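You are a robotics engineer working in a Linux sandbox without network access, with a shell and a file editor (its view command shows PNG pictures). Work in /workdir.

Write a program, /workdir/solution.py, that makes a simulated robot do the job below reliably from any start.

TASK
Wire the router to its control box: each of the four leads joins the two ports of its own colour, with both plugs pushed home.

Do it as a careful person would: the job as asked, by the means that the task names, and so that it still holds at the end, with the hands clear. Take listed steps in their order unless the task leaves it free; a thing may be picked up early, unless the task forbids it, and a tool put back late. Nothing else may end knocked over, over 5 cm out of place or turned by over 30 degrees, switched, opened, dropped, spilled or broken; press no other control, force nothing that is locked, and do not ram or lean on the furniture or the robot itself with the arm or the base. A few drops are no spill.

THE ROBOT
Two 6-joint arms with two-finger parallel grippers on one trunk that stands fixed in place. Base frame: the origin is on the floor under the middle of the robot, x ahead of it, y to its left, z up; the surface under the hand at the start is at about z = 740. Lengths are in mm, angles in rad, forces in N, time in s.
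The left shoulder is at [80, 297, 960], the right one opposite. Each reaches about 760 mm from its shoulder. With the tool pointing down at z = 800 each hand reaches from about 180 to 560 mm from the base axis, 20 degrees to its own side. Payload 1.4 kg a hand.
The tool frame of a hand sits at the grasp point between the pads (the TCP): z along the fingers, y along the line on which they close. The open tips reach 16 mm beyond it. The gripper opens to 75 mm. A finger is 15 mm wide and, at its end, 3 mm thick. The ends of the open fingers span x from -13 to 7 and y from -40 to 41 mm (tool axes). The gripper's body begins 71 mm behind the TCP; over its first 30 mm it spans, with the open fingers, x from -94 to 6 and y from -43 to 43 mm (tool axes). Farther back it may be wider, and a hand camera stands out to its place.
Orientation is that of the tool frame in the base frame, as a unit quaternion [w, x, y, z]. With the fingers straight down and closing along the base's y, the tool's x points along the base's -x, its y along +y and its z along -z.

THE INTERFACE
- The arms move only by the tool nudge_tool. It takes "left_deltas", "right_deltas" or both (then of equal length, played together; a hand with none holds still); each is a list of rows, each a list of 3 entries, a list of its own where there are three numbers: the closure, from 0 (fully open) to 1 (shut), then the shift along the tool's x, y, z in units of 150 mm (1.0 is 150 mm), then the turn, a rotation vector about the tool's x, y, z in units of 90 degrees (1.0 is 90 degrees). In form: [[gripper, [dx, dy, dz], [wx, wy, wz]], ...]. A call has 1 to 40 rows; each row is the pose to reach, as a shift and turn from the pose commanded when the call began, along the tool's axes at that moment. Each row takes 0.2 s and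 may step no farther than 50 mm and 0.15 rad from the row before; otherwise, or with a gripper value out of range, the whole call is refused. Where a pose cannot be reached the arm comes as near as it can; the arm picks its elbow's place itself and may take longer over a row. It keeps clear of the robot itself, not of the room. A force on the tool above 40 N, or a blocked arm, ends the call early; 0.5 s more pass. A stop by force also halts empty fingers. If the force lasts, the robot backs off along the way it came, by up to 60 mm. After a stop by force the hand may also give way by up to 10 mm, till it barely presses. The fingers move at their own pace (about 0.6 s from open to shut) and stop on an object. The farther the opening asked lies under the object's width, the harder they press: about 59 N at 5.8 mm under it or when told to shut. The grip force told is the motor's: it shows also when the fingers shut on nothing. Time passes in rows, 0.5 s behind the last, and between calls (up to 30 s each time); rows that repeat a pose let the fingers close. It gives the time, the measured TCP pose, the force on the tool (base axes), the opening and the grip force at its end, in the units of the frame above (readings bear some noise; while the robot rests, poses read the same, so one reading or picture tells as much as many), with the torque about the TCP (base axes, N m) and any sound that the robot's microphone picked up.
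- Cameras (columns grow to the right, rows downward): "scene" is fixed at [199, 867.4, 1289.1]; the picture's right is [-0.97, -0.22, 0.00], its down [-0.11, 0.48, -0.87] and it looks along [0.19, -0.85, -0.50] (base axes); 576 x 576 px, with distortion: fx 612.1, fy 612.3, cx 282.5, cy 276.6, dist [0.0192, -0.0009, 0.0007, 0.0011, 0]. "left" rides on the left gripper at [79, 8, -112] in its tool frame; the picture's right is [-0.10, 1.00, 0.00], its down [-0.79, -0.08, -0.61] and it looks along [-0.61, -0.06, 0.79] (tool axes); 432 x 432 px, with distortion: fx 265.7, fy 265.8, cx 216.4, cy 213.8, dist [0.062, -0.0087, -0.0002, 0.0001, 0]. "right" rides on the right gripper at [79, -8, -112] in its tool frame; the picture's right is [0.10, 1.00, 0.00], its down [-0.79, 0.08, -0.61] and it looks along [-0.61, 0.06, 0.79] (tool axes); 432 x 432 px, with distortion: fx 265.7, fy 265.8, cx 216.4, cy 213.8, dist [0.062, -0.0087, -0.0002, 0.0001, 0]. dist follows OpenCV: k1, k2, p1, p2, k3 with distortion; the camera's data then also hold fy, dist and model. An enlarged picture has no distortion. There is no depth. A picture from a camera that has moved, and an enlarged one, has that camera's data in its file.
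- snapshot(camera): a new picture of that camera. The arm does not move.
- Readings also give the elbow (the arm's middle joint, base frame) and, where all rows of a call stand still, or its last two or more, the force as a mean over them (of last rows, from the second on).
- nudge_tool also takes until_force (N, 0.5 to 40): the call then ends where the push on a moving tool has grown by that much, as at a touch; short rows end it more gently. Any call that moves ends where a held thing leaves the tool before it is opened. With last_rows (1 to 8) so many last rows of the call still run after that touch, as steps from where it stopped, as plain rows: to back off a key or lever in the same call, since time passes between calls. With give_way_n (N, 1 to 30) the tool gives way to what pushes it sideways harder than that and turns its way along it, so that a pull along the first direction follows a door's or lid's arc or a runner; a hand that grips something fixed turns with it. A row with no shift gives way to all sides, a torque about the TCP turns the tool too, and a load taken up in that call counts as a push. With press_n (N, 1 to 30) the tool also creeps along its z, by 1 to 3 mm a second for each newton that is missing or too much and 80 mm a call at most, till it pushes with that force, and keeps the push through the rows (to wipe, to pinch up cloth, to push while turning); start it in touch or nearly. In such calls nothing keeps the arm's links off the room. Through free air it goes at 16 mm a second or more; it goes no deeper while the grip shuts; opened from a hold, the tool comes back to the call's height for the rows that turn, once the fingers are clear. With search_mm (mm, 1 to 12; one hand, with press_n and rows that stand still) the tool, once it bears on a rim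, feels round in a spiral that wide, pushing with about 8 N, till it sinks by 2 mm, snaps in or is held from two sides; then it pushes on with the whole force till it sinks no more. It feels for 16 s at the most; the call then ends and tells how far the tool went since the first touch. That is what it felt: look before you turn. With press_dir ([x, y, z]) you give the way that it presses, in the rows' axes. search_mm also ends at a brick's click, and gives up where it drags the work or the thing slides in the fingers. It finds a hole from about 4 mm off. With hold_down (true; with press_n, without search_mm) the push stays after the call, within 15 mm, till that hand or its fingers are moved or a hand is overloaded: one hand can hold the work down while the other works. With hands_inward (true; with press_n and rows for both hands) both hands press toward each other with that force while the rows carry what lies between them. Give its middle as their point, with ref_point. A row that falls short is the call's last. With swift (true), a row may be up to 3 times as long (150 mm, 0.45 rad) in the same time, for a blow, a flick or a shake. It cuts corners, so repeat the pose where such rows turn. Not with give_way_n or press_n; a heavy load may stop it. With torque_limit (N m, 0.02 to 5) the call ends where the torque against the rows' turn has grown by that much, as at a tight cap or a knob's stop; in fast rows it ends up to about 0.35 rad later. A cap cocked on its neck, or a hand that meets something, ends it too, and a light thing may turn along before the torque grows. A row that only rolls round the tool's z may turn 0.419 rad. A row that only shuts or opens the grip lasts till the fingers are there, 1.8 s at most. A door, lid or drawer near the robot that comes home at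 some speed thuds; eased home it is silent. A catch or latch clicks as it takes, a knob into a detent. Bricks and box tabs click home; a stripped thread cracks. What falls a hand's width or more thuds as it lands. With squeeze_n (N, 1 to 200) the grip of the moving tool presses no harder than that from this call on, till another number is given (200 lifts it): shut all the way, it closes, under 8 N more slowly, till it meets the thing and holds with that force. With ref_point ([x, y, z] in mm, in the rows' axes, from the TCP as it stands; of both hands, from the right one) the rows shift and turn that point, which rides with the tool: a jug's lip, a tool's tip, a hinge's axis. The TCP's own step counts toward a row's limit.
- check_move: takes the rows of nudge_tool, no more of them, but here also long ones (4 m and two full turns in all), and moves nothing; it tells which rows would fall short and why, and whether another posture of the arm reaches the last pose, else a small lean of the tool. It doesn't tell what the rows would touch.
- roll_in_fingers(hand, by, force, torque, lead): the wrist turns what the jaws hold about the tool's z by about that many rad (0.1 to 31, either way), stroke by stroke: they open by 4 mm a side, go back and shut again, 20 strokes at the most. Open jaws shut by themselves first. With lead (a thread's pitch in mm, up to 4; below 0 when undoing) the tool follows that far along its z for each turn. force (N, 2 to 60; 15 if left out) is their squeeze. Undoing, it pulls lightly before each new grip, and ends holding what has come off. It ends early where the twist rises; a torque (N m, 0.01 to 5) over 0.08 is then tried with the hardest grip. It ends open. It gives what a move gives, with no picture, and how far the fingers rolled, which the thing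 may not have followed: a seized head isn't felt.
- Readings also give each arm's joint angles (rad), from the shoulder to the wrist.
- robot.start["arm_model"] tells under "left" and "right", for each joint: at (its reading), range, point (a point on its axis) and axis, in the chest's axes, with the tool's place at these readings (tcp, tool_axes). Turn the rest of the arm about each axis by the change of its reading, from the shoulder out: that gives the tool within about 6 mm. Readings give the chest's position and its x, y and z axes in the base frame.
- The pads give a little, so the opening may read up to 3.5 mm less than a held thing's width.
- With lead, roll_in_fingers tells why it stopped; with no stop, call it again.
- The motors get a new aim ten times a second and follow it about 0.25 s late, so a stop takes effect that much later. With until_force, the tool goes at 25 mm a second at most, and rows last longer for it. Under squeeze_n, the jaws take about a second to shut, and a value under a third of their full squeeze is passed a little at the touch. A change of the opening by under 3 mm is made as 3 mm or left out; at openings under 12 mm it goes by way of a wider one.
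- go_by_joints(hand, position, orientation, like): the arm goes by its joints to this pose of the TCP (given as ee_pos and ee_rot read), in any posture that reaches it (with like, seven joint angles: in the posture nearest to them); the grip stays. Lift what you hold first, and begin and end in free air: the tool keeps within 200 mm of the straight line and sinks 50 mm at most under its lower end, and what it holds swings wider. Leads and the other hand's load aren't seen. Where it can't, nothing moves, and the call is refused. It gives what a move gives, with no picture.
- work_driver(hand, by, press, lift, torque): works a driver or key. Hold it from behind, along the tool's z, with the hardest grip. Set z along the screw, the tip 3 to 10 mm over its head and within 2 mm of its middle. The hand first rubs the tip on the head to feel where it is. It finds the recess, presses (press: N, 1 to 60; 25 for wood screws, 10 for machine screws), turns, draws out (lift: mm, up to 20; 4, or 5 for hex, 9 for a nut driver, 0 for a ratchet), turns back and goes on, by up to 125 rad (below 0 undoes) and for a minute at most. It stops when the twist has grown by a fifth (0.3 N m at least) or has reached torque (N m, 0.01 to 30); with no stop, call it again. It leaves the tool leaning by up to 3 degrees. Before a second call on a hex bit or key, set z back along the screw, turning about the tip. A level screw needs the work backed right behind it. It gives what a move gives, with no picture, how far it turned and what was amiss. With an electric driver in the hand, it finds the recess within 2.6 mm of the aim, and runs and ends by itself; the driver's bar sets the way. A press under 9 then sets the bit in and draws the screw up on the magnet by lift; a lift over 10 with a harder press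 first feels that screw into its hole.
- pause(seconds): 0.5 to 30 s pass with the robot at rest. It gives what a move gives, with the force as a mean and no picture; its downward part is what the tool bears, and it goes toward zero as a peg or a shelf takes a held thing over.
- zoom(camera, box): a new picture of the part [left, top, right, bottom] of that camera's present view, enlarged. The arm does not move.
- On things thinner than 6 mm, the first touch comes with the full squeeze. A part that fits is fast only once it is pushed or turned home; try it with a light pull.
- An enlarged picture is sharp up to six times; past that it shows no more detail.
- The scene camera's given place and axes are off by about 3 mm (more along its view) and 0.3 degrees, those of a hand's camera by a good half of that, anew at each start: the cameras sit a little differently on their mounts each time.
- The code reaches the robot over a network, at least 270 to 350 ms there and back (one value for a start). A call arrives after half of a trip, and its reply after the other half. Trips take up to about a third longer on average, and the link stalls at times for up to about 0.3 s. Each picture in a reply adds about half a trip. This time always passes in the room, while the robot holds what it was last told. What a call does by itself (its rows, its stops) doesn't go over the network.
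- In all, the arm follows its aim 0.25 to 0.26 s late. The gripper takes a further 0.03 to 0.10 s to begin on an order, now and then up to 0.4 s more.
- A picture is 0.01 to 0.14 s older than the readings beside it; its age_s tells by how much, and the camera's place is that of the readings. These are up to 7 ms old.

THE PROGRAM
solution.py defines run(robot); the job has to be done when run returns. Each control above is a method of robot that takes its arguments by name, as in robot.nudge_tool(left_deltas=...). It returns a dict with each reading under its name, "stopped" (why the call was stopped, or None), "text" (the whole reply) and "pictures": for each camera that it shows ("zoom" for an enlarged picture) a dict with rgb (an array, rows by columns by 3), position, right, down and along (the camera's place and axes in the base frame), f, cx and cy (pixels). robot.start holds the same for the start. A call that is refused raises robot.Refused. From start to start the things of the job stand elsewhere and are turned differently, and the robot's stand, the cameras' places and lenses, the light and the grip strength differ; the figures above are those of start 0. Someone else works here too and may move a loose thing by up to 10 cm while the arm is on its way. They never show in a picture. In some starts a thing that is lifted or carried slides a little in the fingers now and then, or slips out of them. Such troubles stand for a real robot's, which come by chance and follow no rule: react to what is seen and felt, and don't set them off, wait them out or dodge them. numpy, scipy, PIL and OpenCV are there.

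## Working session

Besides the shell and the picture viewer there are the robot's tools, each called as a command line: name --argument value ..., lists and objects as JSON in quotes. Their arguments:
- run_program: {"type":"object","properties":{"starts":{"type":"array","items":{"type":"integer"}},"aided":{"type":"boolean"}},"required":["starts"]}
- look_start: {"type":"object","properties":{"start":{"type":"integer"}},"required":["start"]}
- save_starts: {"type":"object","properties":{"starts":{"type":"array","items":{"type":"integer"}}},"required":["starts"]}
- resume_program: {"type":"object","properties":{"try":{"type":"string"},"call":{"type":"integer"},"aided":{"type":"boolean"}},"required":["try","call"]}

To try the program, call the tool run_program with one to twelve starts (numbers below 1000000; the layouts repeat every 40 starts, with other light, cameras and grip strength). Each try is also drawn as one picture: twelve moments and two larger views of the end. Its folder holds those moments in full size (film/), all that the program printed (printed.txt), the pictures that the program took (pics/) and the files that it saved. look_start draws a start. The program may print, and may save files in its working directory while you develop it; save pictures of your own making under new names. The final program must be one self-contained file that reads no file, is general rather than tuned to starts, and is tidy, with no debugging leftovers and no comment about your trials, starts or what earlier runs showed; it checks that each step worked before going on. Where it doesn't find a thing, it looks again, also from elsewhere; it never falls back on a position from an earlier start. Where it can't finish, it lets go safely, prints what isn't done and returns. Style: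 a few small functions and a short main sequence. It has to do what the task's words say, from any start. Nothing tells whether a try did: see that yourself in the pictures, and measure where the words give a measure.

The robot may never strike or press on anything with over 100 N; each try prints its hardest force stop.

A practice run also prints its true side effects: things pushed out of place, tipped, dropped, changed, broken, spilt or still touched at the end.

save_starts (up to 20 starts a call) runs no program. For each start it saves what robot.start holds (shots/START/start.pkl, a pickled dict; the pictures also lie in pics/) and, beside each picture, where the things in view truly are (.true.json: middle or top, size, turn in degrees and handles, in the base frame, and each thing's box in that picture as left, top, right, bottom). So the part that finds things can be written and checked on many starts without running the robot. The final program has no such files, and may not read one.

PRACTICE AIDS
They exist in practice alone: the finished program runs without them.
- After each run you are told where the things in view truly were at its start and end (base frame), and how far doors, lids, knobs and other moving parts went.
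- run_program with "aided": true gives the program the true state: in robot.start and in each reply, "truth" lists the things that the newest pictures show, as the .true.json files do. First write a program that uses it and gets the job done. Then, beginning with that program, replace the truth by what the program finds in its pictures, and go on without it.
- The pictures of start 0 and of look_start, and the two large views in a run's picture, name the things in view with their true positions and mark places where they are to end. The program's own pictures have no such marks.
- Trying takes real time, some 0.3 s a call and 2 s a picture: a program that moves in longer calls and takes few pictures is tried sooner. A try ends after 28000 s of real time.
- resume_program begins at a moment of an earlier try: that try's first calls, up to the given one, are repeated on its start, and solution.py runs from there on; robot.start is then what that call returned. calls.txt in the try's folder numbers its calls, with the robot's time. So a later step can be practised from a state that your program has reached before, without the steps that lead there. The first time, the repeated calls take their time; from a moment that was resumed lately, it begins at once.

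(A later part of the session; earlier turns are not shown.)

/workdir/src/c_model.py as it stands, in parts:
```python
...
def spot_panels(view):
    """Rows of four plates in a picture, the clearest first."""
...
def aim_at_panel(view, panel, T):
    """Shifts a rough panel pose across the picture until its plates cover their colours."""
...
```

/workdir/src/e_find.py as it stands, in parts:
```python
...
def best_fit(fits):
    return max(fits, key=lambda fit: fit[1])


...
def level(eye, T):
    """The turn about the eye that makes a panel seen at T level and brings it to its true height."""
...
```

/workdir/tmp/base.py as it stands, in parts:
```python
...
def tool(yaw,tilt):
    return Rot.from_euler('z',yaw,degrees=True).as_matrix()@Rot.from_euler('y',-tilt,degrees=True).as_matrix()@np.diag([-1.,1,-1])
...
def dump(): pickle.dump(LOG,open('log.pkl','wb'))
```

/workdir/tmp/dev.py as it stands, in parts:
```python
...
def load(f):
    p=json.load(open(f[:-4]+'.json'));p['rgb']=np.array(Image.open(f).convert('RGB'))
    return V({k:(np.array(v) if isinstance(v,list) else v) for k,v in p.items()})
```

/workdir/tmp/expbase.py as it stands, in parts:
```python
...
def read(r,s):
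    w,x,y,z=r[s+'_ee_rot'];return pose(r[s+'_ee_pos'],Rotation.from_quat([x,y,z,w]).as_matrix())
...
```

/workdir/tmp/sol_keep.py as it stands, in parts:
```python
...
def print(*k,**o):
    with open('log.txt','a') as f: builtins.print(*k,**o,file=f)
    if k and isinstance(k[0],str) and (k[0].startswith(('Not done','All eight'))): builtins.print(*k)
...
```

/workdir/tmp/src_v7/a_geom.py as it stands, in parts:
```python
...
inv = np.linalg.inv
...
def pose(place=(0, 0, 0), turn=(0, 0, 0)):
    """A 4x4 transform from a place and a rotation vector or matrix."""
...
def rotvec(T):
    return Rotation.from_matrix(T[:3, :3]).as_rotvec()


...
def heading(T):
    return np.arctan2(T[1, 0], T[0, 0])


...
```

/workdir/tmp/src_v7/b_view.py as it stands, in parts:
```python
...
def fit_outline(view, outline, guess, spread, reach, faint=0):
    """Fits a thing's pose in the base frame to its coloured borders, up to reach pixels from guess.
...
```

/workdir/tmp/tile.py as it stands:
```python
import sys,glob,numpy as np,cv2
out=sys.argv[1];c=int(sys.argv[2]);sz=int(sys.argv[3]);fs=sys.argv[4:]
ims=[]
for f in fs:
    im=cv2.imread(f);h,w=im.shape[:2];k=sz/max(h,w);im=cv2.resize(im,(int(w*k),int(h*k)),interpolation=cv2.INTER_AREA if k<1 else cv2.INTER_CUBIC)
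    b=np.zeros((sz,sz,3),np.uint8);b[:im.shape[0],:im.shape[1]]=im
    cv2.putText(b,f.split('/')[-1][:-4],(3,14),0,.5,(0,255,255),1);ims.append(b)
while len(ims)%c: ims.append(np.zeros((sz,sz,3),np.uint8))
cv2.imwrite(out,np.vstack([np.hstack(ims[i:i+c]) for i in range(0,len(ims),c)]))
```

View /workdir/tmp/t.png

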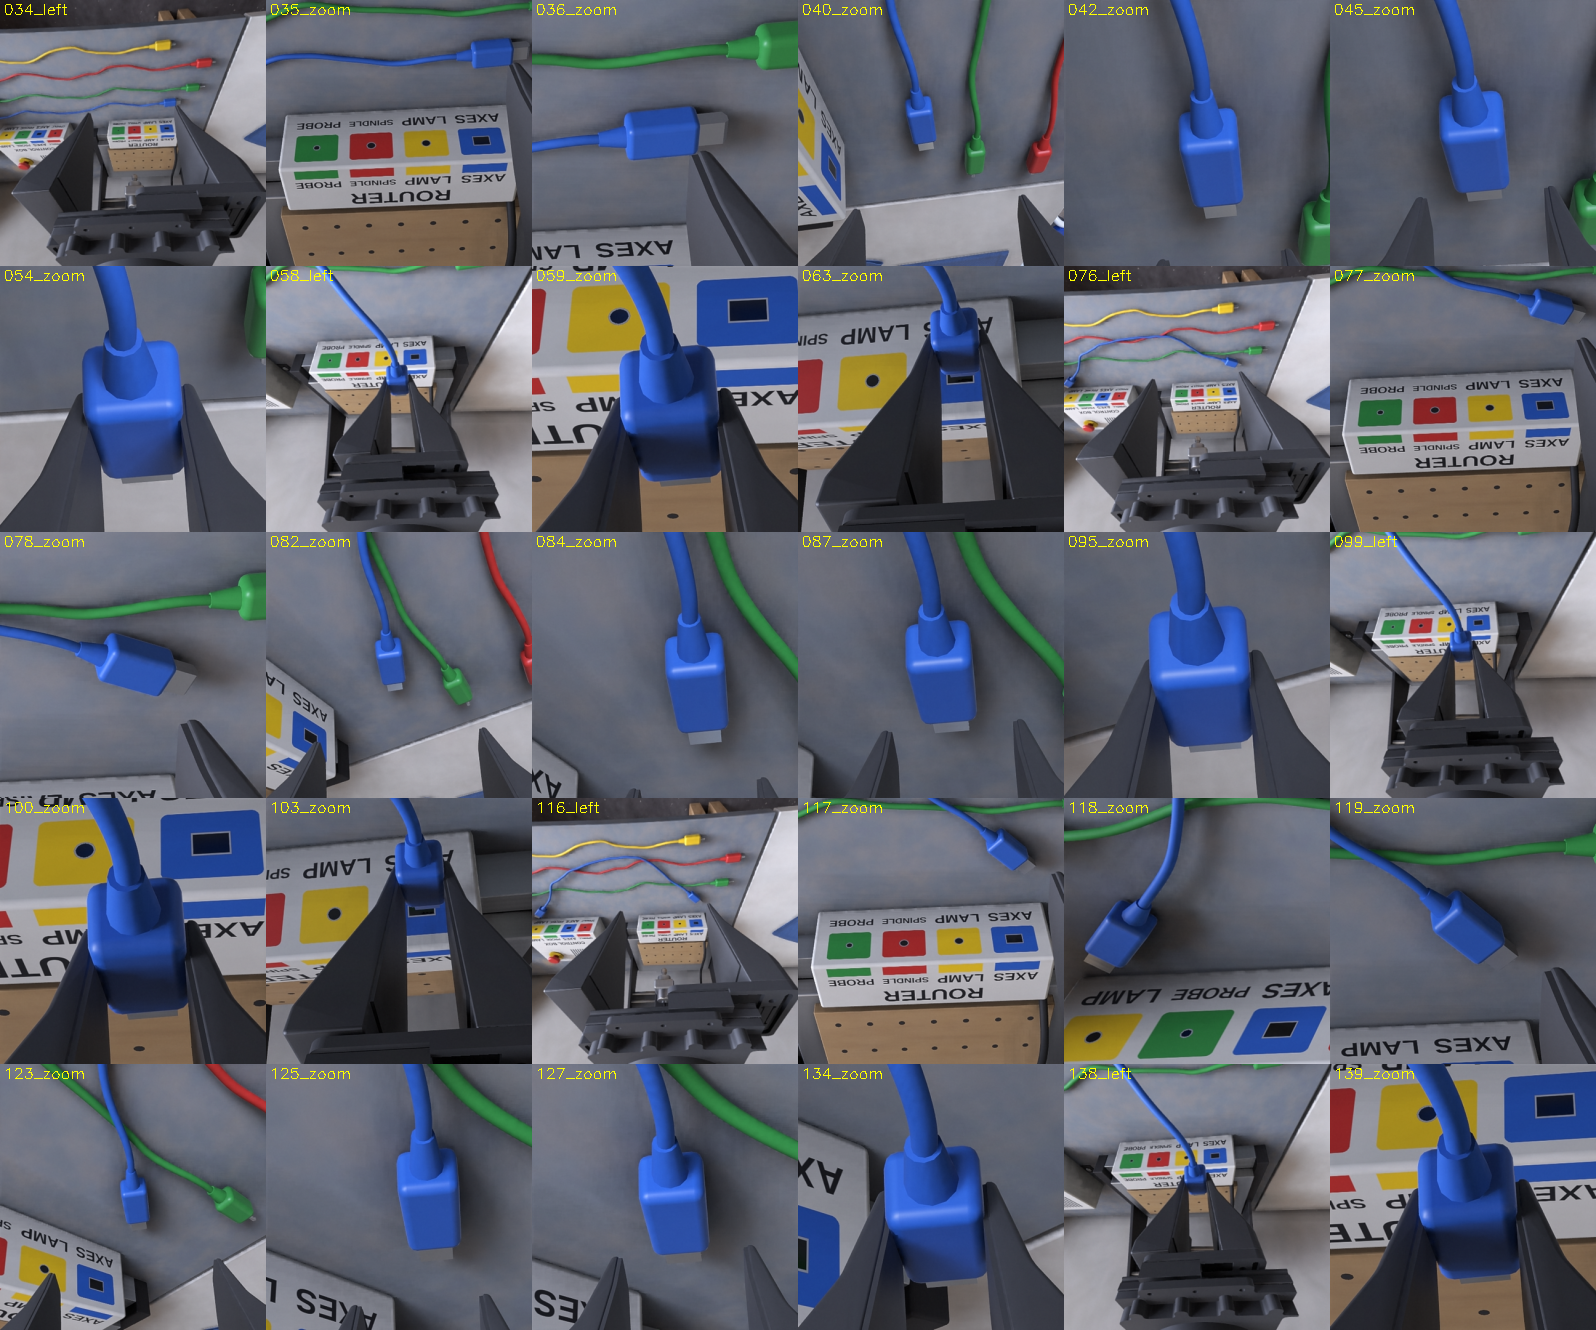

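```bash
cd /workdir && cat > tmp/h2.py <<'EOF'
exec(open('/workdir/tmp/dev.py').read())
import os
from multiprocessing import Pool
CAM={}
def toolpose(v,side):
    s=1 if side=='left' else -1
    R=np.array([[-0.10*s,1,0],[-0.79,-0.08*s,-0.61],[-0.61,-0.06*s,0.79]]).T
    C=pose((79,8*s,-112),Rotation.from_matrix(R).as_matrix())
    return v.T@inv(C)
def one(d):
    out=[]
    fs=sorted(glob.glob(d+'/pics/*.png'),key=lambda f:int(os.path.basename(f).split('_')[0]))
    panels={}; side=None; n=0
    for i,f in enumerate(fs):
        b=os.path.basename(f)
        if b.startswith('000'): continue
        if 'zoom' not in b:
            side=b[:-4].split('_')[1]; v=load(f); tool=toolpose(v,side)
            if tool[2,3]>980:
                ps=spot_panels(v)
                if not ps: continue
                p=min(ps,key=lambda p:abs(p.T[1,3]-tool[1,3]))
                spread=[30,30,30,.1,.1,.1]
                rough=fit_outline(v,p.outline,aim_at_panel(v,p,p.T),spread,6)[0]
                c=load(fs[i+1]); T,s=fit_outline(c,p.outline,rough,spread,10)
                if s<.4: continue
                e=level(v.T[:3,3],T); Tt=e@T
                e2=level(tool[:3,3],T); Tt2=e2@T
                p.T=pose(Tt[:3,3],heading(Tt)*Z); panels[p.order]=p
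                out.append((side,'survey',np.degrees(rotvec(e))[:2],np.degrees(rotvec(e2))[:2],-np.degrees(rotvec(T@inv(pose(turn=heading(T)*Z))))[:2],Tt[:3,3],Tt2[:3,3],np.degrees(heading(Tt))))
            elif panels:
                p=min(panels.values(),key=lambda p:abs(p.T[1,3]-tool[1,3]))
                T0=aim_at_panel(v,p,p.T)
                T,s=best_fit(fit_outline(v,p.outline,T0@pose(y*Y),[10,10,10,.1,.1,.1],r) for y,r in ((0,10),(0,40),(8,16),(-8,16)))
                if s<.3: continue
                e=level(v.T[:3,3],T); Tt=e@T
                e2=level(tool[:3,3],T); Tt2=e2@T
                out.append((side,'bring',np.degrees(rotvec(e))[:2],np.degrees(rotvec(e2))[:2],-np.degrees(rotvec(T@inv(pose(turn=heading(T)*Z))))[:2],Tt[:3,3],Tt2[:3,3],np.degrees(heading(Tt))))
            n+=1
            if n>26: break
    return d,out
ds=sorted(glob.glob('/workdir/runs/031_*'))+sorted(glob.glob('/workdir/runs/030_*'))
with Pool(8) as P: res=P.map(one,ds)
pickle.dump(res,open('/workdir/tmp/leans.pkl','wb'))
for d,out in res:
    for side in ('left','right'):
        line=os.path.basename(d)[4:].ljust(10)+side[0]
        for kind in ('survey','bring'):
            o=[x for x in out if x[0]==side and x[1]==kind]
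            if o: line+=' | %s n%d eye %s ori %s x %.0f/%.0f h %.1f'%(kind[0],len(o),np.median([x[2] for x in o],0).round(1),np.median([x[4] for x in o],0).round(1),np.median([x[5][0] for x in o]),np.median([x[6][0] for x in o]),np.median([x[7] for x in o]))
        print(line)
EOF
nproc; time OMP_NUM_THREADS=1 python3 tmp/h2.py
```

```text
2
start1005 l | s n9 eye [-0. -2.] ori [-0.  -2.2] x 494/495 h 1.2 | b n6 eye [ 0.4 -2.2] ori [ 0.4 -1.7] x 495/500 h 0.9
start1005 r | s n9 eye [-1.6 -0.4] ori [-1.6 -1.1] x 486/486 h -0.7 | b n3 eye [-1.8  0.4] ori [-1.8 -0.1] x 488/487 h -0.5
start1052 l | s n7 eye [ 0.9 -1. ] ori [ 0.9 -1.3] x 491/491 h 0.4 | b n5 eye [ 0.9 -0.9] ori [ 0.9 -1. ] x 492/494 h -0.1
start1052 r | s n8 eye [-1.8  2.2] ori [-1.8  1.2] x 476/475 h 1.7 | b n3 eye [-1.1  3.1] ori [-1.1  2. ] x 478/471 h 1.3
start1097 l | s n7 eye [ 1.3 -0.5] ori [ 1.3 -0.2] x 547/547 h 1.8 | b n8 eye [ 1.7 -0.7] ori [ 1.7 -0.3] x 545/547 h 1.4
start1097 r | s n6 eye [-2.1  1.8] ori [-2.1  1.5] x 532/531 h 1.2
start1135 l | s n9 eye [1.3 1.3] ori [1.3 1.4] x 542/541 h 3.9 | b n5 eye [1.8 1.5] ori [1.8 1.7] x 544/541 h 3.7
start1135 r | s n9 eye [ 1.  -3.9] ori [ 1.1 -4.5] x 546/547 h 1.1 | b n4 eye [-0. -4.] ori [-0. -4.] x 548/557 h 1.6
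start1178 l | s n10 eye [ 0.9 -0.3] ori [ 0.9 -0.3] x 492/492 h 4.1 | b n7 eye [ 2.1 -0.1] ori [2.  0.1] x 494/494 h 3.8
start1178 r | s n7 eye [-1.9 -0.2] ori [-1.9 -0.6] x 487/487 h 2.4 | b n1 eye [-1.1  1. ] ori [-1.   0.7] x 487/484 h 2.2
start1225 l | s n7 eye [-0.7 -1.4] ori [-0.7 -2.1] x 491/491 h -0.7 | b n4 eye [-0.6 -1.4] ori [-0.6 -2.1] x 492/496 h -0.7
start1225 r | s n7 eye [ 2.8 -1.9] ori [ 2.8 -2.3] x 501/502 h -2.4 | b n4 eye [ 1.1 -2.9] ori [ 1.1 -3.3] x 500/507 h -2.4
start1272 l | s n8 eye [ 3.3 -0.7] ori [ 3.3 -0.4] x 486/486 h 1.8 | b n5 eye [ 3.5 -0.3] ori [3.5 0.3] x 489/489 h 0.8
start1272 r | s n7 eye [-0.4  0.4] ori [-0.4  0.1] x 490/490 h 2.6 | b n3 eye [0.5 1. ] ori [0.5 0.7] x 490/489 h 2.2
start1317 l | s n8 eye [1.  0.6] ori [1.  0.8] x 494/493 h 0.2 | b n4 eye [0.8 1.2] ori [0.8 1.3] x 493/490 h 0.0
start1317 r | s n7 eye [-3.5  1.2] ori [-3.5  1.3] x 491/490 h -4.0 | b n4 eye [-4.2  2.1] ori [-4.2  2.1] x 492/487 h -3.8
start1353 l | s n10 eye [-0.1  0.5] ori [-0.1  0.4] x 488/488 h 1.5 | b n8 eye [1.  0.5] ori [1.  0.6] x 489/487 h 1.5
start1353 r | s n8 eye [1.5 0. ] ori [ 1.6 -0.8] x 490/490 h 2.0 | b n1 eye [ 1.9 -0.3] ori [ 1.9 -1.1] x 490/492 h 1.4
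start1361 l | s n8 eye [0.1 1.2] ori [0.1 1.4] x 488/488 h 4.0 | b n7 eye [1.5 1.7] ori [1.5 1.9] x 488/485 h 3.7
start1361 r | s n7 eye [-0.5  0.3] ori [-0.5  0. ] x 491/490 h -0.9 | b n1 eye [-1.   0.8] ori [-1.   0.4] x 491/488 h -1.2
start1404 l | s n8 eye [1.5 0.7] ori [1.5 0.6] x 539/538 h 3.0 | b n4 eye [1.8 1. ] ori [1.8 0.9] x 539/536 h 2.7
start1404 r | s n7 eye [-3.9  3.4] ori [-3.9  3.6] x 537/536 h -3.4 | b n4 eye [-3.7  4.4] ori [-3.7  4.3] x 537/528 h -3.3
start1451 l | s n10 eye [-0.4  5.2] ori [-0.4  5.7] x 485/484 h -2.4 | b n7 eye [-2.6  6.1] ori [-2.6  5.8] x 480/468 h -2.1
start1451 r | s n9 eye [-2.8  0.2] ori [-2.8 -0.5] x 481/481 h 0.4 | b n1 eye [-2.6  1.4] ori [-2.6  0.7] x 482/479 h 0.8
start10   l | s n8 eye [-2.1 -1.7] ori [-2.1 -2. ] x 545/546 h 1.3 | b n5 eye [-1.4 -2.1] ori [-1.4 -1.8] x 546/550 h 1.5
start10   r | s n7 eye [-1.3 -1.5] ori [-1.3 -1.9] x 540/540 h -0.9 | b n3 eye [-1.8 -1. ] ori [-1.8 -1.1] x 542/544 h -0.6
start16   l | s n7 eye [0.7 0.6] ori [0.7 0.4] x 491/491 h 1.5 | b n6 eye [1.3 1.1] ori [1.3 0.4] x 490/488 h 1.4
start16   r | s n9 eye [-2.7 -0.1] ori [-2.7  0.4] x 486/486 h -2.7 | b n2 eye [-3.1  0.4] ori [-3.   1.2] x 490/489 h -2.6
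start21   l | s n7 eye [0.5 1.6] ori [0.5 2. ] x 492/491 h 0.6 | b n4 eye [0.5 2. ] ori [0.5 2.4] x 491/486 h 0.4
start21   r | s n7 eye [ 1.6 -2.8] ori [ 1.7 -3.7] x 492/493 h 5.0 | b n4 eye [ 2.  -2.3] ori [ 2.  -2.8] x 494/500 h 4.9
start22   l | s n7 eye [2.3 0.5] ori [2.3 0.6] x 541/541 h -0.1 | b n6 eye [2.5 0.6] ori [2.5 0.7] x 542/539 h -0.7
start22   r | s n7 eye [-1.3 -2.2] ori [-1.3 -3. ] x 540/540 h -3.4 | b n2 eye [-2.5 -2.2] ori [-2.6 -2.4] x 543/548 h -2.8
start23   l | s n9 eye [3.4 2.7] ori [3.4 2.5] x 487/485 h -0.2 | b n6 eye [2.6 3.9] ori [2.5 3. ] x 488/478 h -0.3
start23   r | s n7 eye [-0.2  0.4] ori [-0.2 -0.2] x 488/487 h 1.4 | b n3 eye [0.3 0.9] ori [0.3 0.2] x 488/486 h 1.2
start27   l | s n8 eye [3.8 0.8] ori [3.8 0.9] x 484/483 h 0.5 | b n3 eye [3.3 1.8] ori [3.3 1.6] x 487/482 h 0.1
start27   r | s n7 eye [ 1.9 -1.1] ori [ 1.9 -1.1] x 497/498 h -2.0 | b n5 eye [ 0.8 -1.6] ori [ 0.8 -1.5] x 498/501 h -2.1
start3    l | s n8 eye [ 1.  -0.5] ori [ 1.  -0.5] x 540/540 h -0.2 | b n7 eye [ 1.  -0.9] ori [ 1.  -0.8] x 540/541 h -0.3
start3    r | s n6 eye [-3.4 -0.1] ori [-3.4 -0.6] x 535/535 h -0.1 | b n1 eye [-3.5  1.9] ori [-3.5  1. ] x 537/533 h 0.6
start34   l | s n7 eye [-1.3  3.8] ori [-1.3  3.7] x 536/536 h 0.2 | b n5 eye [-1.4  4.1] ori [-1.4  3.8] x 536/528 h 0.6
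start34   r | s n6 eye [-1.9 -1. ] ori [-1.9 -1. ] x 538/538 h -1.3 | b n3 eye [-2.5 -0.1] ori [-2.5  0.2] x 540/540 h -0.7
start38   l | s n7 eye [-1.6 -0.2] ori [-1.6 -0.2] x 496/496 h 0.6 | b n6 eye [-1.   0.3] ori [-1.   0.1] x 496/495 h 1.0
start38   r | s n7 eye [-4.   0.4] ori [-4.   0.2] x 484/484 h 0.4 | b n2 eye [-3.5  1.8] ori [-3.5  1.4] x 486/481 h 0.7
start6    l | s n7 eye [-0.4 -1.7] ori [-0.4 -1.7] x 495/496 h -0.2 | b n5 eye [-0.1 -1.7] ori [-0.1 -1.5] x 495/500 h -0.4
start6    r | s n8 eye [-3.1  2.2] ori [-3.1  2.3] x 488/487 h -4.7 | b n3 eye [-3.7  3.2] ori [-3.7  2.8] x 490/484 h -4.6
start7    l | s n9 eye [ 2.8 -0.5] ori [ 2.8 -0.3] x 494/494 h 2.9 | b n7 eye [ 3.2 -1.3] ori [ 3.2 -0.8] x 493/496 h 2.4
start7    r | s n6 eye [-4.3  0.9] ori [-4.3  0.7] x 481/480 h 0.6 | b n1 eye [-3.7  3. ] ori [-3.7  2.3] x 482/475 h 0.9
start9    l | s n7 eye [0.6 0.9] ori [0.6 0.4] x 535/535 h -1.7 | b n4 eye [0.  1.7] ori [0.  0.8] x 535/532 h -1.9
start9    r | s n7 eye [ 1.8 -2.1] ori [ 1.8 -2.2] x 544/545 h -0.0 | b n4 eye [ 1.  -2.8] ori [ 1.  -2.3] x 544/551 h -0.1
real	2m4.513s
user	3m58.058s
sys	0m5.080s
```

```bash
cd /workdir && for d in runs/031_*; do echo "== $d $(tail -1 $d/calls.txt)"; cat $d/printed.txt; done
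```

```text
== runs/031_start1005 753 1277.9 s go_by_joints
green plug, left box: the plug needs a better place for a firm grasp
blue plug, left box: the fingers do not get down beside the plug
red plug, right box: the plug is not clearly seen in the fingers
yellow plug, right box: the fingers do not get down beside the plug
yellow plug, right box: the plug is not clearly seen in the fingers
blue plug, right box: the fingers do not get down beside the plug
All eight plugs are home.
== runs/031_start1052 477 793.2 s go_by_joints
yellow plug, right box: the plug needs a better place for a firm grasp
All eight plugs are home.
== runs/031_start1097 450 730.5 s go_by_joints
All eight plugs are home.
== runs/031_start1135 484 787.9 s go_by_joints
blue plug, right box: the plug needs a better place for a firm grasp
All eight plugs are home.
== runs/031_start1178 482 781.1 s go_by_joints
blue plug, left box: the plug needs a better place for a firm grasp
All eight plugs are home.
== runs/031_start1225 423 685.0 s go_by_joints
All eight plugs are home.
== runs/031_start1272 478 774.1 s go_by_joints
blue plug, left box: the plug needs a better place for a firm grasp
All eight plugs are home.
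== runs/031_start1317 445 728.4 s go_by_joints
yellow plug, left box: the plug needs a better place for a firm grasp
All eight plugs are home.
== runs/031_start1353 528 893.9 s go_by_joints
green plug, left box: the plug is not clearly seen in the fingers
blue plug, right box: the plug is not clearly seen in the fingers
All eight plugs are home.
== runs/031_start1361 490 794.1 s go_by_joints
blue plug, left box: the plug needs a better place for a firm grasp
All eight plugs are home.
== runs/031_start1404 441 726.9 s go_by_joints
blue plug, left box: the plug is not clearly seen in the fingers
All eight plugs are home.
== runs/031_start1451 907 1650.1 s go_by_joints
blue plug, left box: the panel is not clearly seen
blue plug, left box: the panel is not clearly seen
blue plug, left box: the panel is not clearly seen
blue plug, left box: the panel is not clearly seen
blue plug, left box: the plug is not where it was seen
red plug, right box: the plug is not where it was seen
red plug, right box: the plug is not where it was seen
red plug, right box: the plug is not where it was seen
red plug, right box: the plug is not where it was seen
red plug, right box: the plug is not where it was seen
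blue plug, left box: another lead is caught between the fingers
blue plug, left box: the plug sits badly in the fingers
red plug, right box: the plug is not where it was seen
red plug, right box: the plug is not where it was seen
red plug, right box: the plug is not where it was seen
red plug, right box: the plug is not where it was seen
red plug, right box: the plug is not where it was seen
red plug, right box: the plug is not where it was seen
red plug, right box: the plug is not where it was seen
red plug, right box: the plug is not where it was seen
red plug, right box: the plug is not where it was seen
red plug, right box: the plug is not where it was seen
red plug, right box: the plug is not where it was seen
red plug, right box: the plug is not where it was seen
red plug, right box: the plug is not where it was seen
red plug, right box: the plug is not where it was seen
red plug, right box: the plug is not where it was seen
Not done: red plug at the right box
```

View /workdir/runs/031_start1005/film.png

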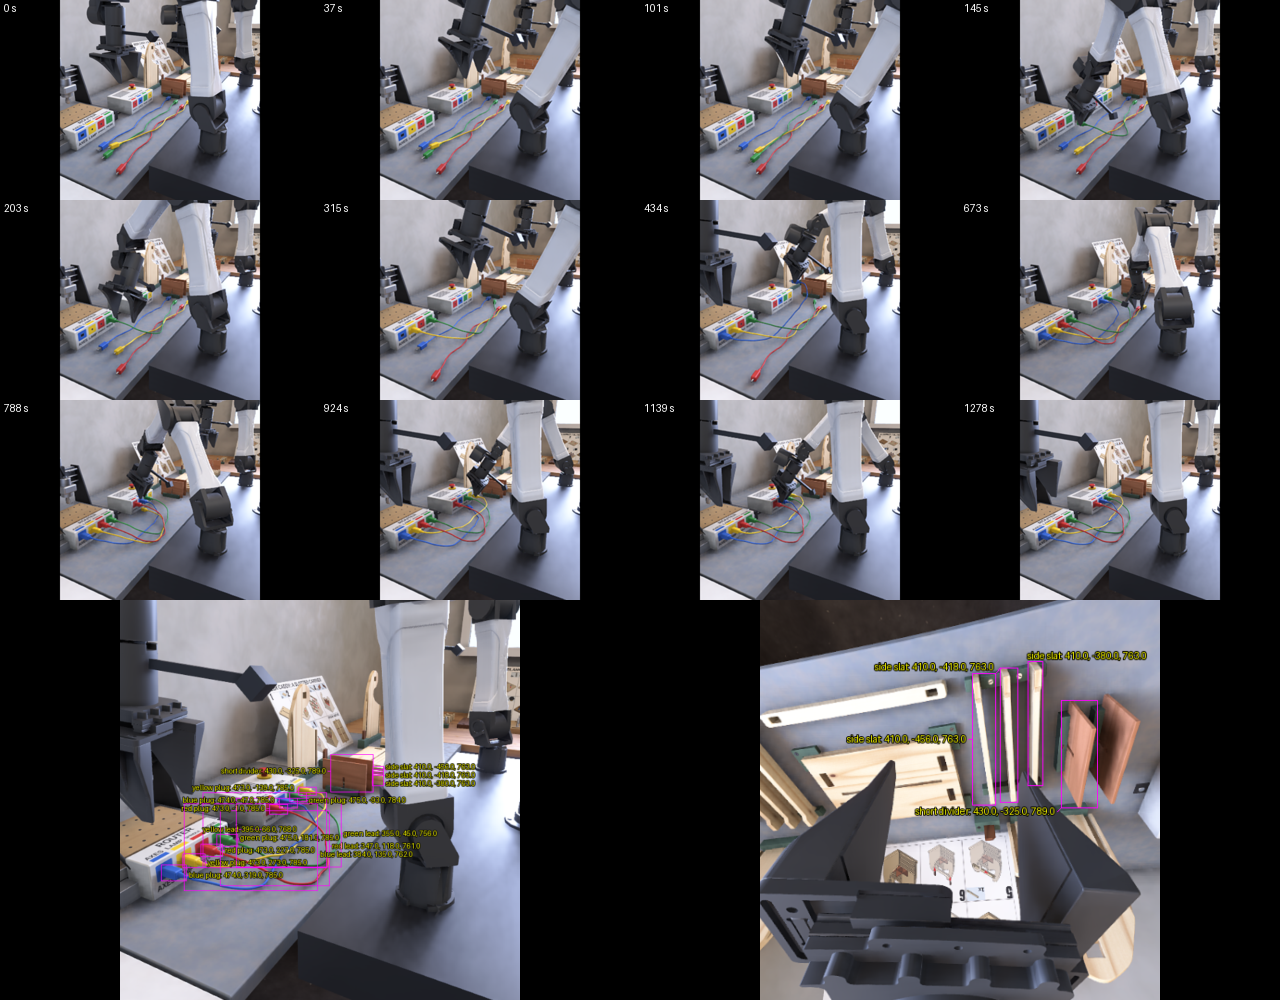

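```bash
cd /workdir && cat > tmp/last.py <<'EOF'
import sys,glob,os,json,subprocess
d=sys.argv[1]
fs=sorted(glob.glob(d+'/pics/*.png'),key=lambda f:int(os.path.basename(f).split('_')[0]))
groups=[]
for f in fs:
    j=json.load(open(f[:-4]+'.json'))
    if 'zoom' not in f and j['position'][2]>1020: groups.append([])
    if groups: groups[-1].append(f)
out=[]
for g in groups:
    low=[f for f in g if json.load(open(f[:-4]+'.json'))['position'][2]<1020]
    if low and len(low)<=6:
        print([os.path.basename(f) for f in low]); out+=(low+low[-1:]*4)[:4] if len(low)<4 else low[:3]+low[-1:]
print(' '.join(out),file=open('/workdir/tmp/list.txt','w'))
EOF
python3 tmp/last.py runs/031_start1005 && python3 tmp/tile.py tmp/t.png 8 200 $(cat tmp/list.txt)
```

```text
['040_zoom.png', '042_zoom.png', '045_zoom.png', '055_zoom.png']
['196_zoom.png', '198_zoom.png', '200_zoom.png']
['528_zoom.png', '530_zoom.png', '532_zoom.png']
['549_zoom.png', '551_zoom.png', '553_zoom.png', '559_zoom.png']
['672_zoom.png', '674_zoom.png', '676_zoom.png']
```

View /workdir/tmp/t.png

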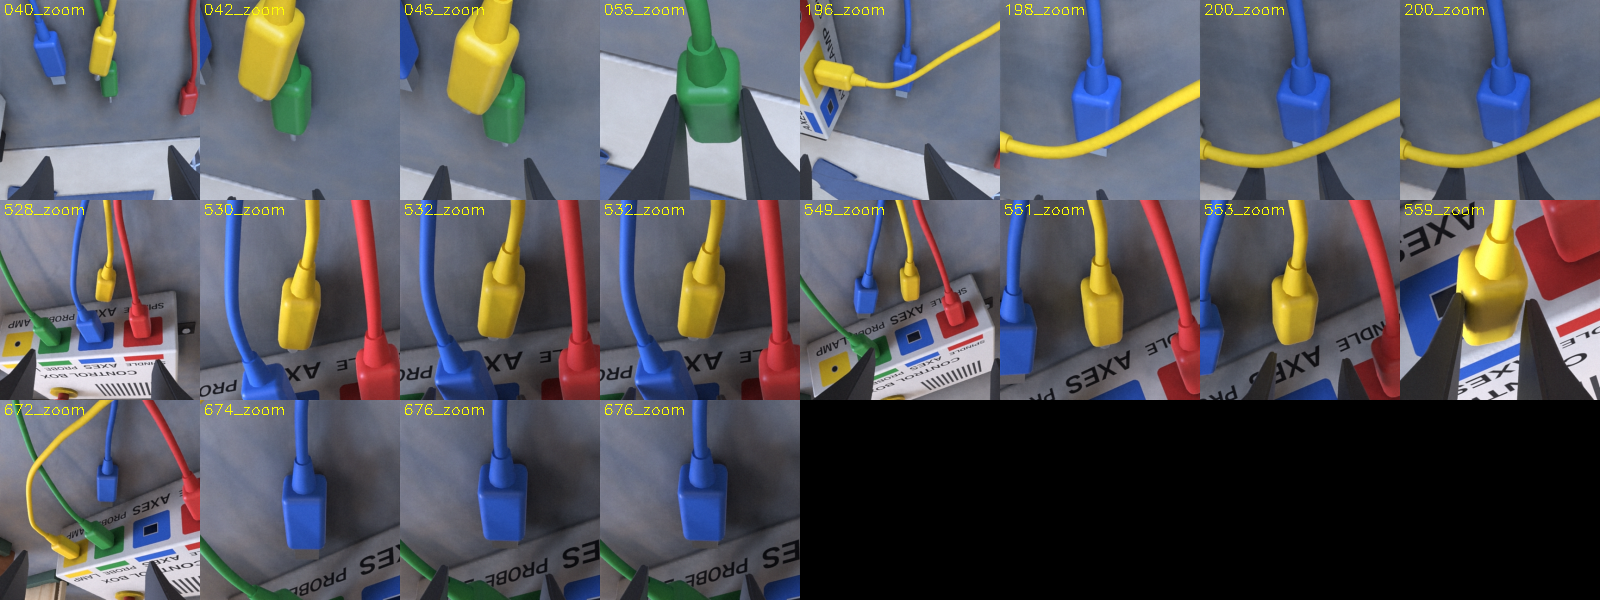

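```bash
cd /workdir && python3 - <<'EOF'
import glob,os,json
d='runs/031_start1005'
fs=sorted(glob.glob(d+'/pics/*_right.png'),key=lambda f:int(os.path.basename(f).split('_')[0]))
out=[f for f in fs if json.load(open(f[:-4]+'.json'))['position'][2]>1020][1:]
print(out); open('tmp/list.txt','w').write(' '.join(out[1:13]))
EOF
python3 tmp/tile.py tmp/t.png 4 400 $(cat tmp/list.txt)
```

```text
['runs/031_start1005/pics/016_right.png', 'runs/031_start1005/pics/021_right.png', 'runs/031_start1005/pics/274_right.png', 'runs/031_start1005/pics/324_right.png', 'runs/031_start1005/pics/430_right.png', 'runs/031_start1005/pics/466_right.png', 'runs/031_start1005/pics/523_right.png', 'runs/031_start1005/pics/544_right.png', 'runs/031_start1005/pics/569_right.png', 'runs/031_start1005/pics/632_right.png', 'runs/031_start1005/pics/667_right.png', 'runs/031_start1005/pics/686_right.png', 'runs/031_start1005/pics/735_right.png', 'runs/031_start1005/pics/770_right.png', 'runs/031_start1005/pics/774_right.png', 'runs/031_start1005/pics/810_right.png']
```

View /workdir/tmp/t.png

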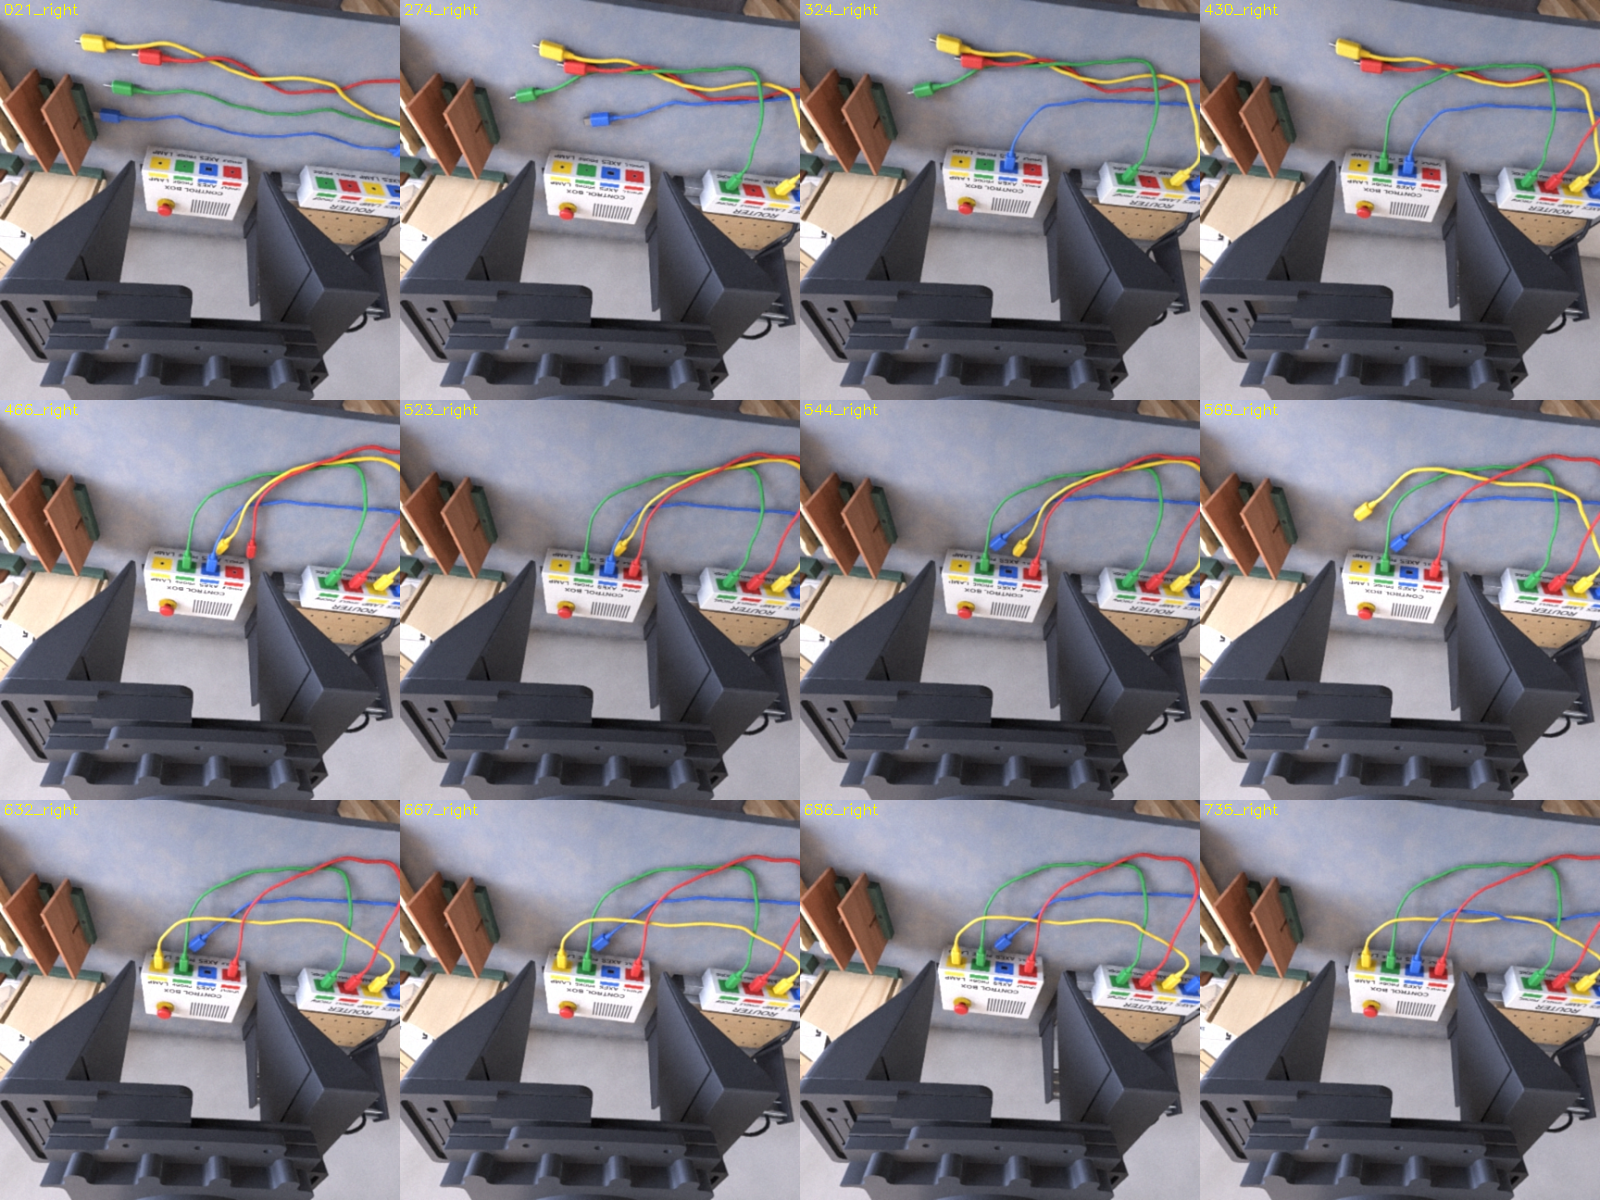

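```bash
cd /workdir && cat > tmp/last2.py <<'EOF'
import sys,glob,os,json
out=[]
for d in sys.argv[1:]:
    fs=sorted(glob.glob(d+'/pics/*.png'),key=lambda f:int(os.path.basename(f).split('_')[0]))
    groups=[]
    for f in fs:
        j=json.load(open(f[:-4]+'.json'))
        if 'zoom' not in f and j['position'][2]>1020: groups.append([])
        if groups: groups[-1].append(f)
    for g in groups:
        low=[f for f in g if json.load(open(f[:-4]+'.json'))['position'][2]<1020]
        if low:
            print(d,len(low),os.path.basename(low[-1])); out.append(low[-1])
print(' '.join(out),file=open('/workdir/tmp/list.txt','w'))
EOF
python3 tmp/last2.py runs/031_start1005 runs/031_start1353 runs/031_start1404 | tr '\n' ';' && python3 tmp/tile.py tmp/t.png 8 200 $(cat tmp/list.txt)
```

```text
runs/031_start1005 4 055_zoom.png;runs/031_start1005 20 125_zoom.png;runs/031_start1005 17 181_zoom.png;runs/031_start1005 3 200_zoom.png;runs/031_start1005 19 265_zoom.png;runs/031_start1005 16 317_zoom.png;runs/031_start1005 17 371_zoom.png;runs/031_start1005 15 421_zoom.png;runs/031_start1005 8 457_zoom.png;runs/031_start1005 18 514_zoom.png;runs/031_start1005 3 532_zoom.png;runs/031_start1005 4 559_zoom.png;runs/031_start1005 19 617_zoom.png;runs/031_start1005 8 658_zoom.png;runs/031_start1005 3 676_zoom.png;runs/031_start1005 16 727_zoom.png;runs/031_start1005 8 755_zoom.png;runs/031_start1005 8 795_zoom.png;runs/031_start1353 4 075_zoom.png;runs/031_start1353 14 128_zoom.png;runs/031_start1353 15 183_zoom.png;runs/031_start1353 15 232_zoom.png;runs/031_start1353 4 263_zoom.png;runs/031_start1353 16 319_zoom.png;runs/031_start1353 17 372_zoom.png;runs/031_start1353 16 424_zoom.png;runs/031_start1353 16 473_zoom.png;runs/031_start1353 15 523_zoom.png;runs/031_start1353 9 562_zoom.png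;runs/031_start1404 4 052_zoom.png;runs/031_start1404 16 114_zoom.png;runs/031_start1404 17 169_zoom.png;runs/031_start1404 13 216_zoom.png;runs/031_start1404 17 269_zoom.png;runs/031_start1404 16 320_zoom.png;runs/031_start1404 18 375_zoom.png;runs/031_start1404 15 423_zoom.png;runs/031_start1404 16 471_zoom.png;
```

View /workdir/tmp/t.png

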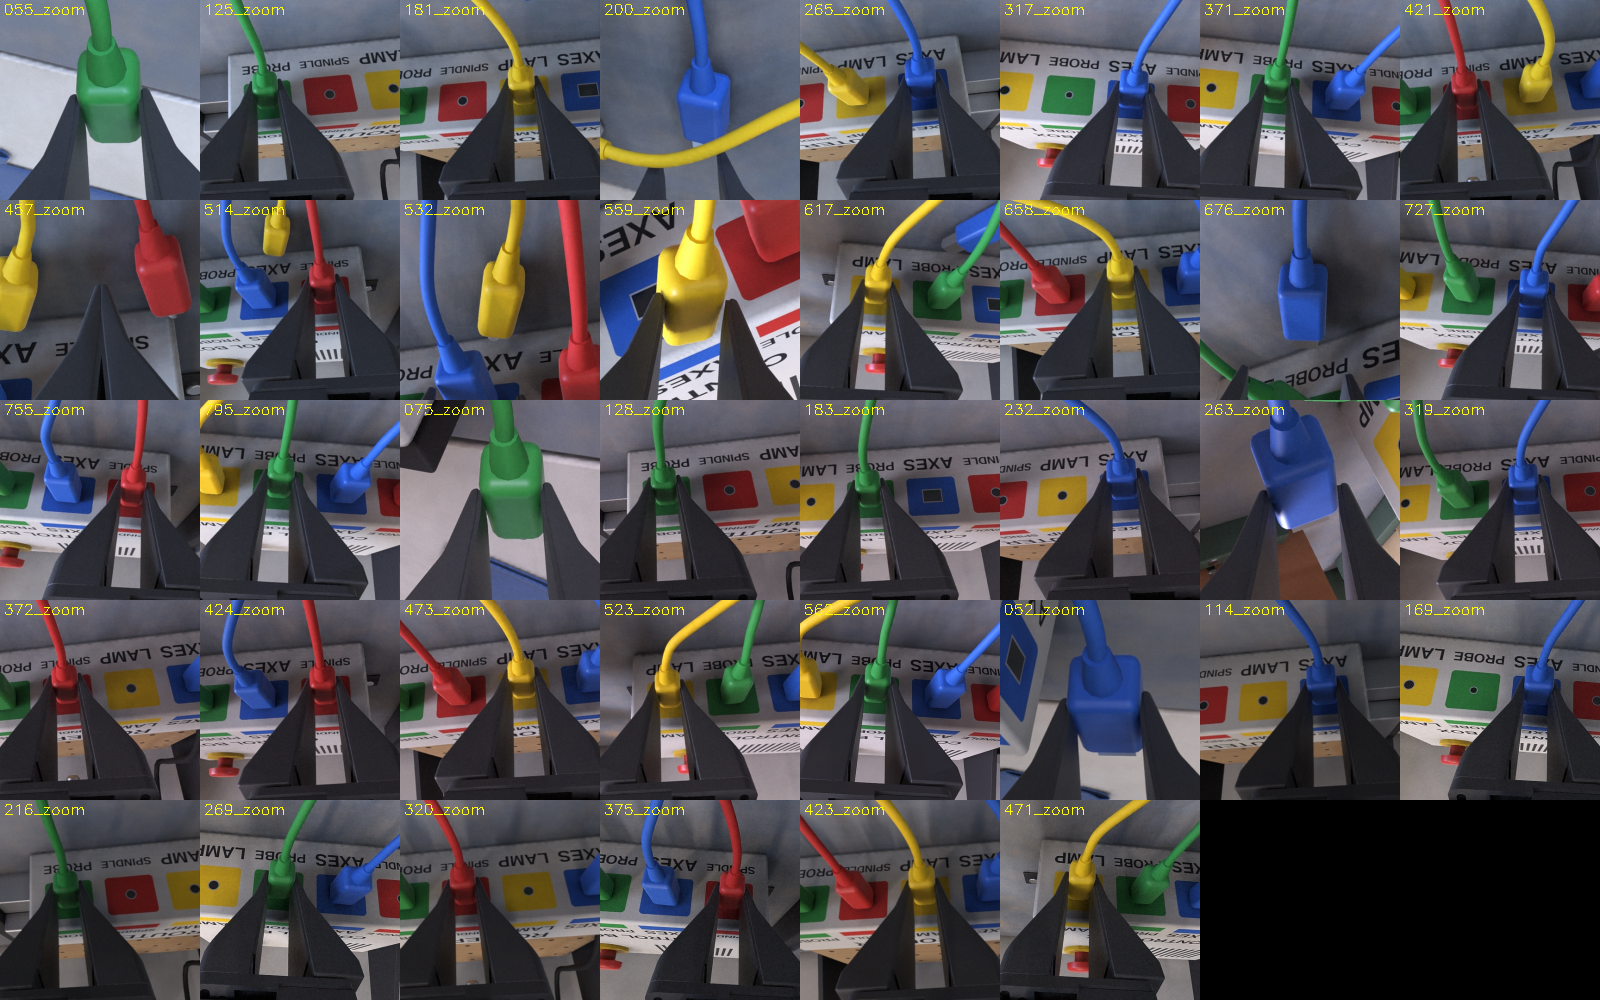

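```bash
cd /workdir && cat tmp/rep.py && grep -n "#D" src/f_pick.py src/e_find.py && sed -n '/^def upright/,/^def pick/p' src/f_pick.py && sed -n '/^def fit_lying/,/^def with_sleeve/p;/^def measure_lying/,/^def find_plug/p' src/e_find.py; cat final.sh mk.sh
```

```text
def rep(f,a,b):
    p='/workdir/src/'+f;s=open(p).read()
    assert s.count(a)==1,(f,s.count(a),a)
    open(p,'w').write(s.replace(a,b))
def cut(f,a,z,b):
    p='/workdir/src/'+f;s=open(p).read()
    i=s.index(a);j=s.index(z,i+1) if z else len(s)
    open(p,'w').write(s[:i]+b+s[j:])
src/f_pick.py:94:    print('costs', {a.side: round(c) if c < 1e9 else 'x' for a, c in costs.items()})  #D
src/f_pick.py:117:    draw(view, plug_outline(colour), seen, 'plug'); print('plug', colour, round(share, 2), show(seen))  #D
src/f_pick.py:131:    print('way', round(way.cost, 0), show(way.pose @ inv(GRASP)), round(way.opening), way.firm)  #D
src/f_pick.py:151:        say(arm, 'down', height, gap(inv(goal) @ arm.T @ inv(way.pose), pose(height * Z)) * DEG)  #D
src/f_pick.py:154:        say(arm, 'blocked', gap(inv(goal) @ arm.T @ inv(way.pose), np.eye(4)) * DEG)  #D
src/f_pick.py:163:    say(arm, 'shut', 'BACK %d' % back if back else '')  #D
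src/f_pick.py:164:    if not arm.holds(colour): arm.look(plug_corners(arm.T @ inv(GRASP)), 20)  #D
src/f_pick.py:169:        arm.look(plug_corners(arm.T @ inv(GRASP)), 80)  #D
src/f_pick.py:208:    say(arm, 'put down', show(place))  #D
src/e_find.py:63:        if score > 0.15: print(colour, '%.2f %.1f' % (score, -(inv(port) @ plug)[0, 3]), end='; ')  #D
src/e_find.py:72:    draw(close, panel.outline, T, 'panel')  #D
src/e_find.py:74:        print('PANEL unclear', share)  #D
src/e_find.py:80:    print('panel', panel.order[0], round(share, 2), show(T))  #D
src/e_find.py:134:    print('order', [name[0] + panel.arm.side[0] for name, panel in ports])  #D
src/e_find.py:142:    draw(view, plug_outline(colour), plug, 'plug'); print('plug', colour, round(score, 2), show(plug))  #D
def upright(arm, plug):
    """Where the readings will put a plug seen from here once the hand is at it.

    A lying plug looks leaning by as much as the hand is turned from where it is read.
    """
    flat, middle, tool = pose(turn=heading(plug) * Z), (plug @ MIDDLE)[:3, 3], arm.T[:3, 3]
    lean = pose(turn=np.clip(rotvec(plug @ inv(flat)), -0.1, 0.1))
    return pose(tool + carry(inv(lean), middle - tool)) @ lean @ flat @ inv(MIDDLE)


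def see_lying(arm, colour, plug, doubt):
    """Looks again for a plug that lay there, give or take doubt (mm). Gives its pose and the picture."""
    view = arm.look(plug_corners(plug), doubt + 10)
    guesses = spot_plugs(view, colour, (plug @ MIDDLE)[:3, 3], (doubt, doubt), least=0.5)
    fits = [fit_lying(view, colour, guess) for guess in guesses + [plug @ pose(y * Y) for y in (0, 4, -4)]]
    seen, share = best_fit((T, share * (norm(gap(plug, T)[:3]) < doubt) * (T[:3, 0] @ plug[:3, 0] > 0.8))
                           for T, share in fits)
    draw(view, plug_outline(colour), seen, 'plug'); print('plug', colour, round(share, 2), show(seen))  #D
    if share < 0.4:
        raise Setback("the plug is not where it was seen")
    return seen, view


def hover(arm, colour, plug, panels, room):
    """Looks at a lying plug from above. Gives its pose, the grasp, and how far to draw it back before lifting it."""
    arm.rise(plug @ pose((-35, 0, 100)) @ best_grasp(arm, colour, plug, panels, room).pose)
    seen, view = see_lying(arm, colour, plug, 70)
    if norm(gap(plug, upright(arm, seen))[:2]) > 35:  # it has been moved
        plug = pose(np.r_[upright(arm, seen)[:2, 3], LYING], heading(seen) * Z)
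    depth = clutter(view, colour, seen)
    way = best_grasp(arm, colour, plug, panels, room, depth)
    print('way', round(way.cost, 0), show(way.pose @ inv(GRASP)), round(way.opening), way.firm)  #D
    if way.cost == np.inf:
        raise Setback("the plug is out of reach")
    arm.tried.append(plug @ way.pose)
    crossed = depth(np.linspace((-15, 0, -8), (PIN_LENGTH[colour] + 8, 0, -8), 40)).max() > 1
    backs = (back for back in (40, 25) if crossed
             and clearance(carry(plug @ way.pose @ inv(GRASP) @ pose(-back * X) @ GRASP, hand_points(20)), panels) > 7)
    return seen, way, next(backs, 0)


def close_in(arm, colour, seen, way):
    """Brings the open fingers down around a lying plug, looking again on the way."""
    arm.opening = way.opening
    for height in (50, 26):
        if not arm.travel(shifted(upright(arm, seen), height * Z) @ way.pose, speed=height / 2):
            raise Setback("the hand met something")
        seen = see_lying(arm, colour, seen, 18)[0]
    goal = upright(arm, seen)
    for height in (17, 9, 0):
        arm.adjust(arm.T @ inv(way.pose), shifted(goal, height * Z), gain=1)
        say(arm, 'down', height, gap(inv(goal) @ arm.T @ inv(way.pose), pose(height * Z)) * DEG)  #D
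    arm.settle(inv(way.pose), goal, 1.8)
    if (arm.T @ inv(way.pose))[2, 3] > goal[2, 3] + 4.5:
        say(arm, 'blocked', gap(inv(goal) @ arm.T @ inv(way.pose), np.eye(4)) * DEG)  #D
        raise Setback("the fingers do not get down beside the plug")


def pick(arm, colour, plug, panels, room):
def fit_lying(view, colour, guess):
    """The pose of a plug that lies about there, and the share of its outline that is seen."""
    reach, outline = 8 * view.f[0] / norm(guess[:3, 3] - view.T[:3, 3]), plug_outline(colour)
    shapes = [outline] if BODY_WIDTH[colour] == BODY_HEIGHT else [outline, on_side(outline)]
    T, share = best_fit(fit_outline(view, shape, guess, [15, 15, 15, 0.07, 0.07, 0.3], reach) for shape in shapes)
    return T, share * (abs((T @ MIDDLE)[2, 3] - LYING) < 30)


def with_sleeve(view, colour, T, share):
def measure_lying(arm, colour, rough):
    """Takes a close look at a spotted plug, which may point either way. None if it is no plug."""
    view, flipped = arm.look(plug_corners(rough), 12), rough @ MIDDLE @ pose(turn=np.pi * Z) @ inv(MIDDLE)
    plug, score = best_fit(with_sleeve(view, colour, *fit_lying(view, colour, guess)) for guess in (rough, flipped))
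    draw(view, plug_outline(colour), plug, 'plug'); print('plug', colour, round(score, 2), show(plug))  #D
    if score < 0.42:
        return None
    eye, middle = view.T[:3, 3], (plug @ MIDDLE)[:3, 3]
    return pose(eye + (middle - eye) * (LYING - eye[2]) / (middle[2] - eye[2]), heading(plug) * Z) @ inv(MIDDLE)


def find_plug(arms, panels, panel, colour):
cat src/[a-y]_*.py | grep -v '#D$' > solution.py
cat src/[a-y]_*.py tmp/dbg.py > solution.py
```

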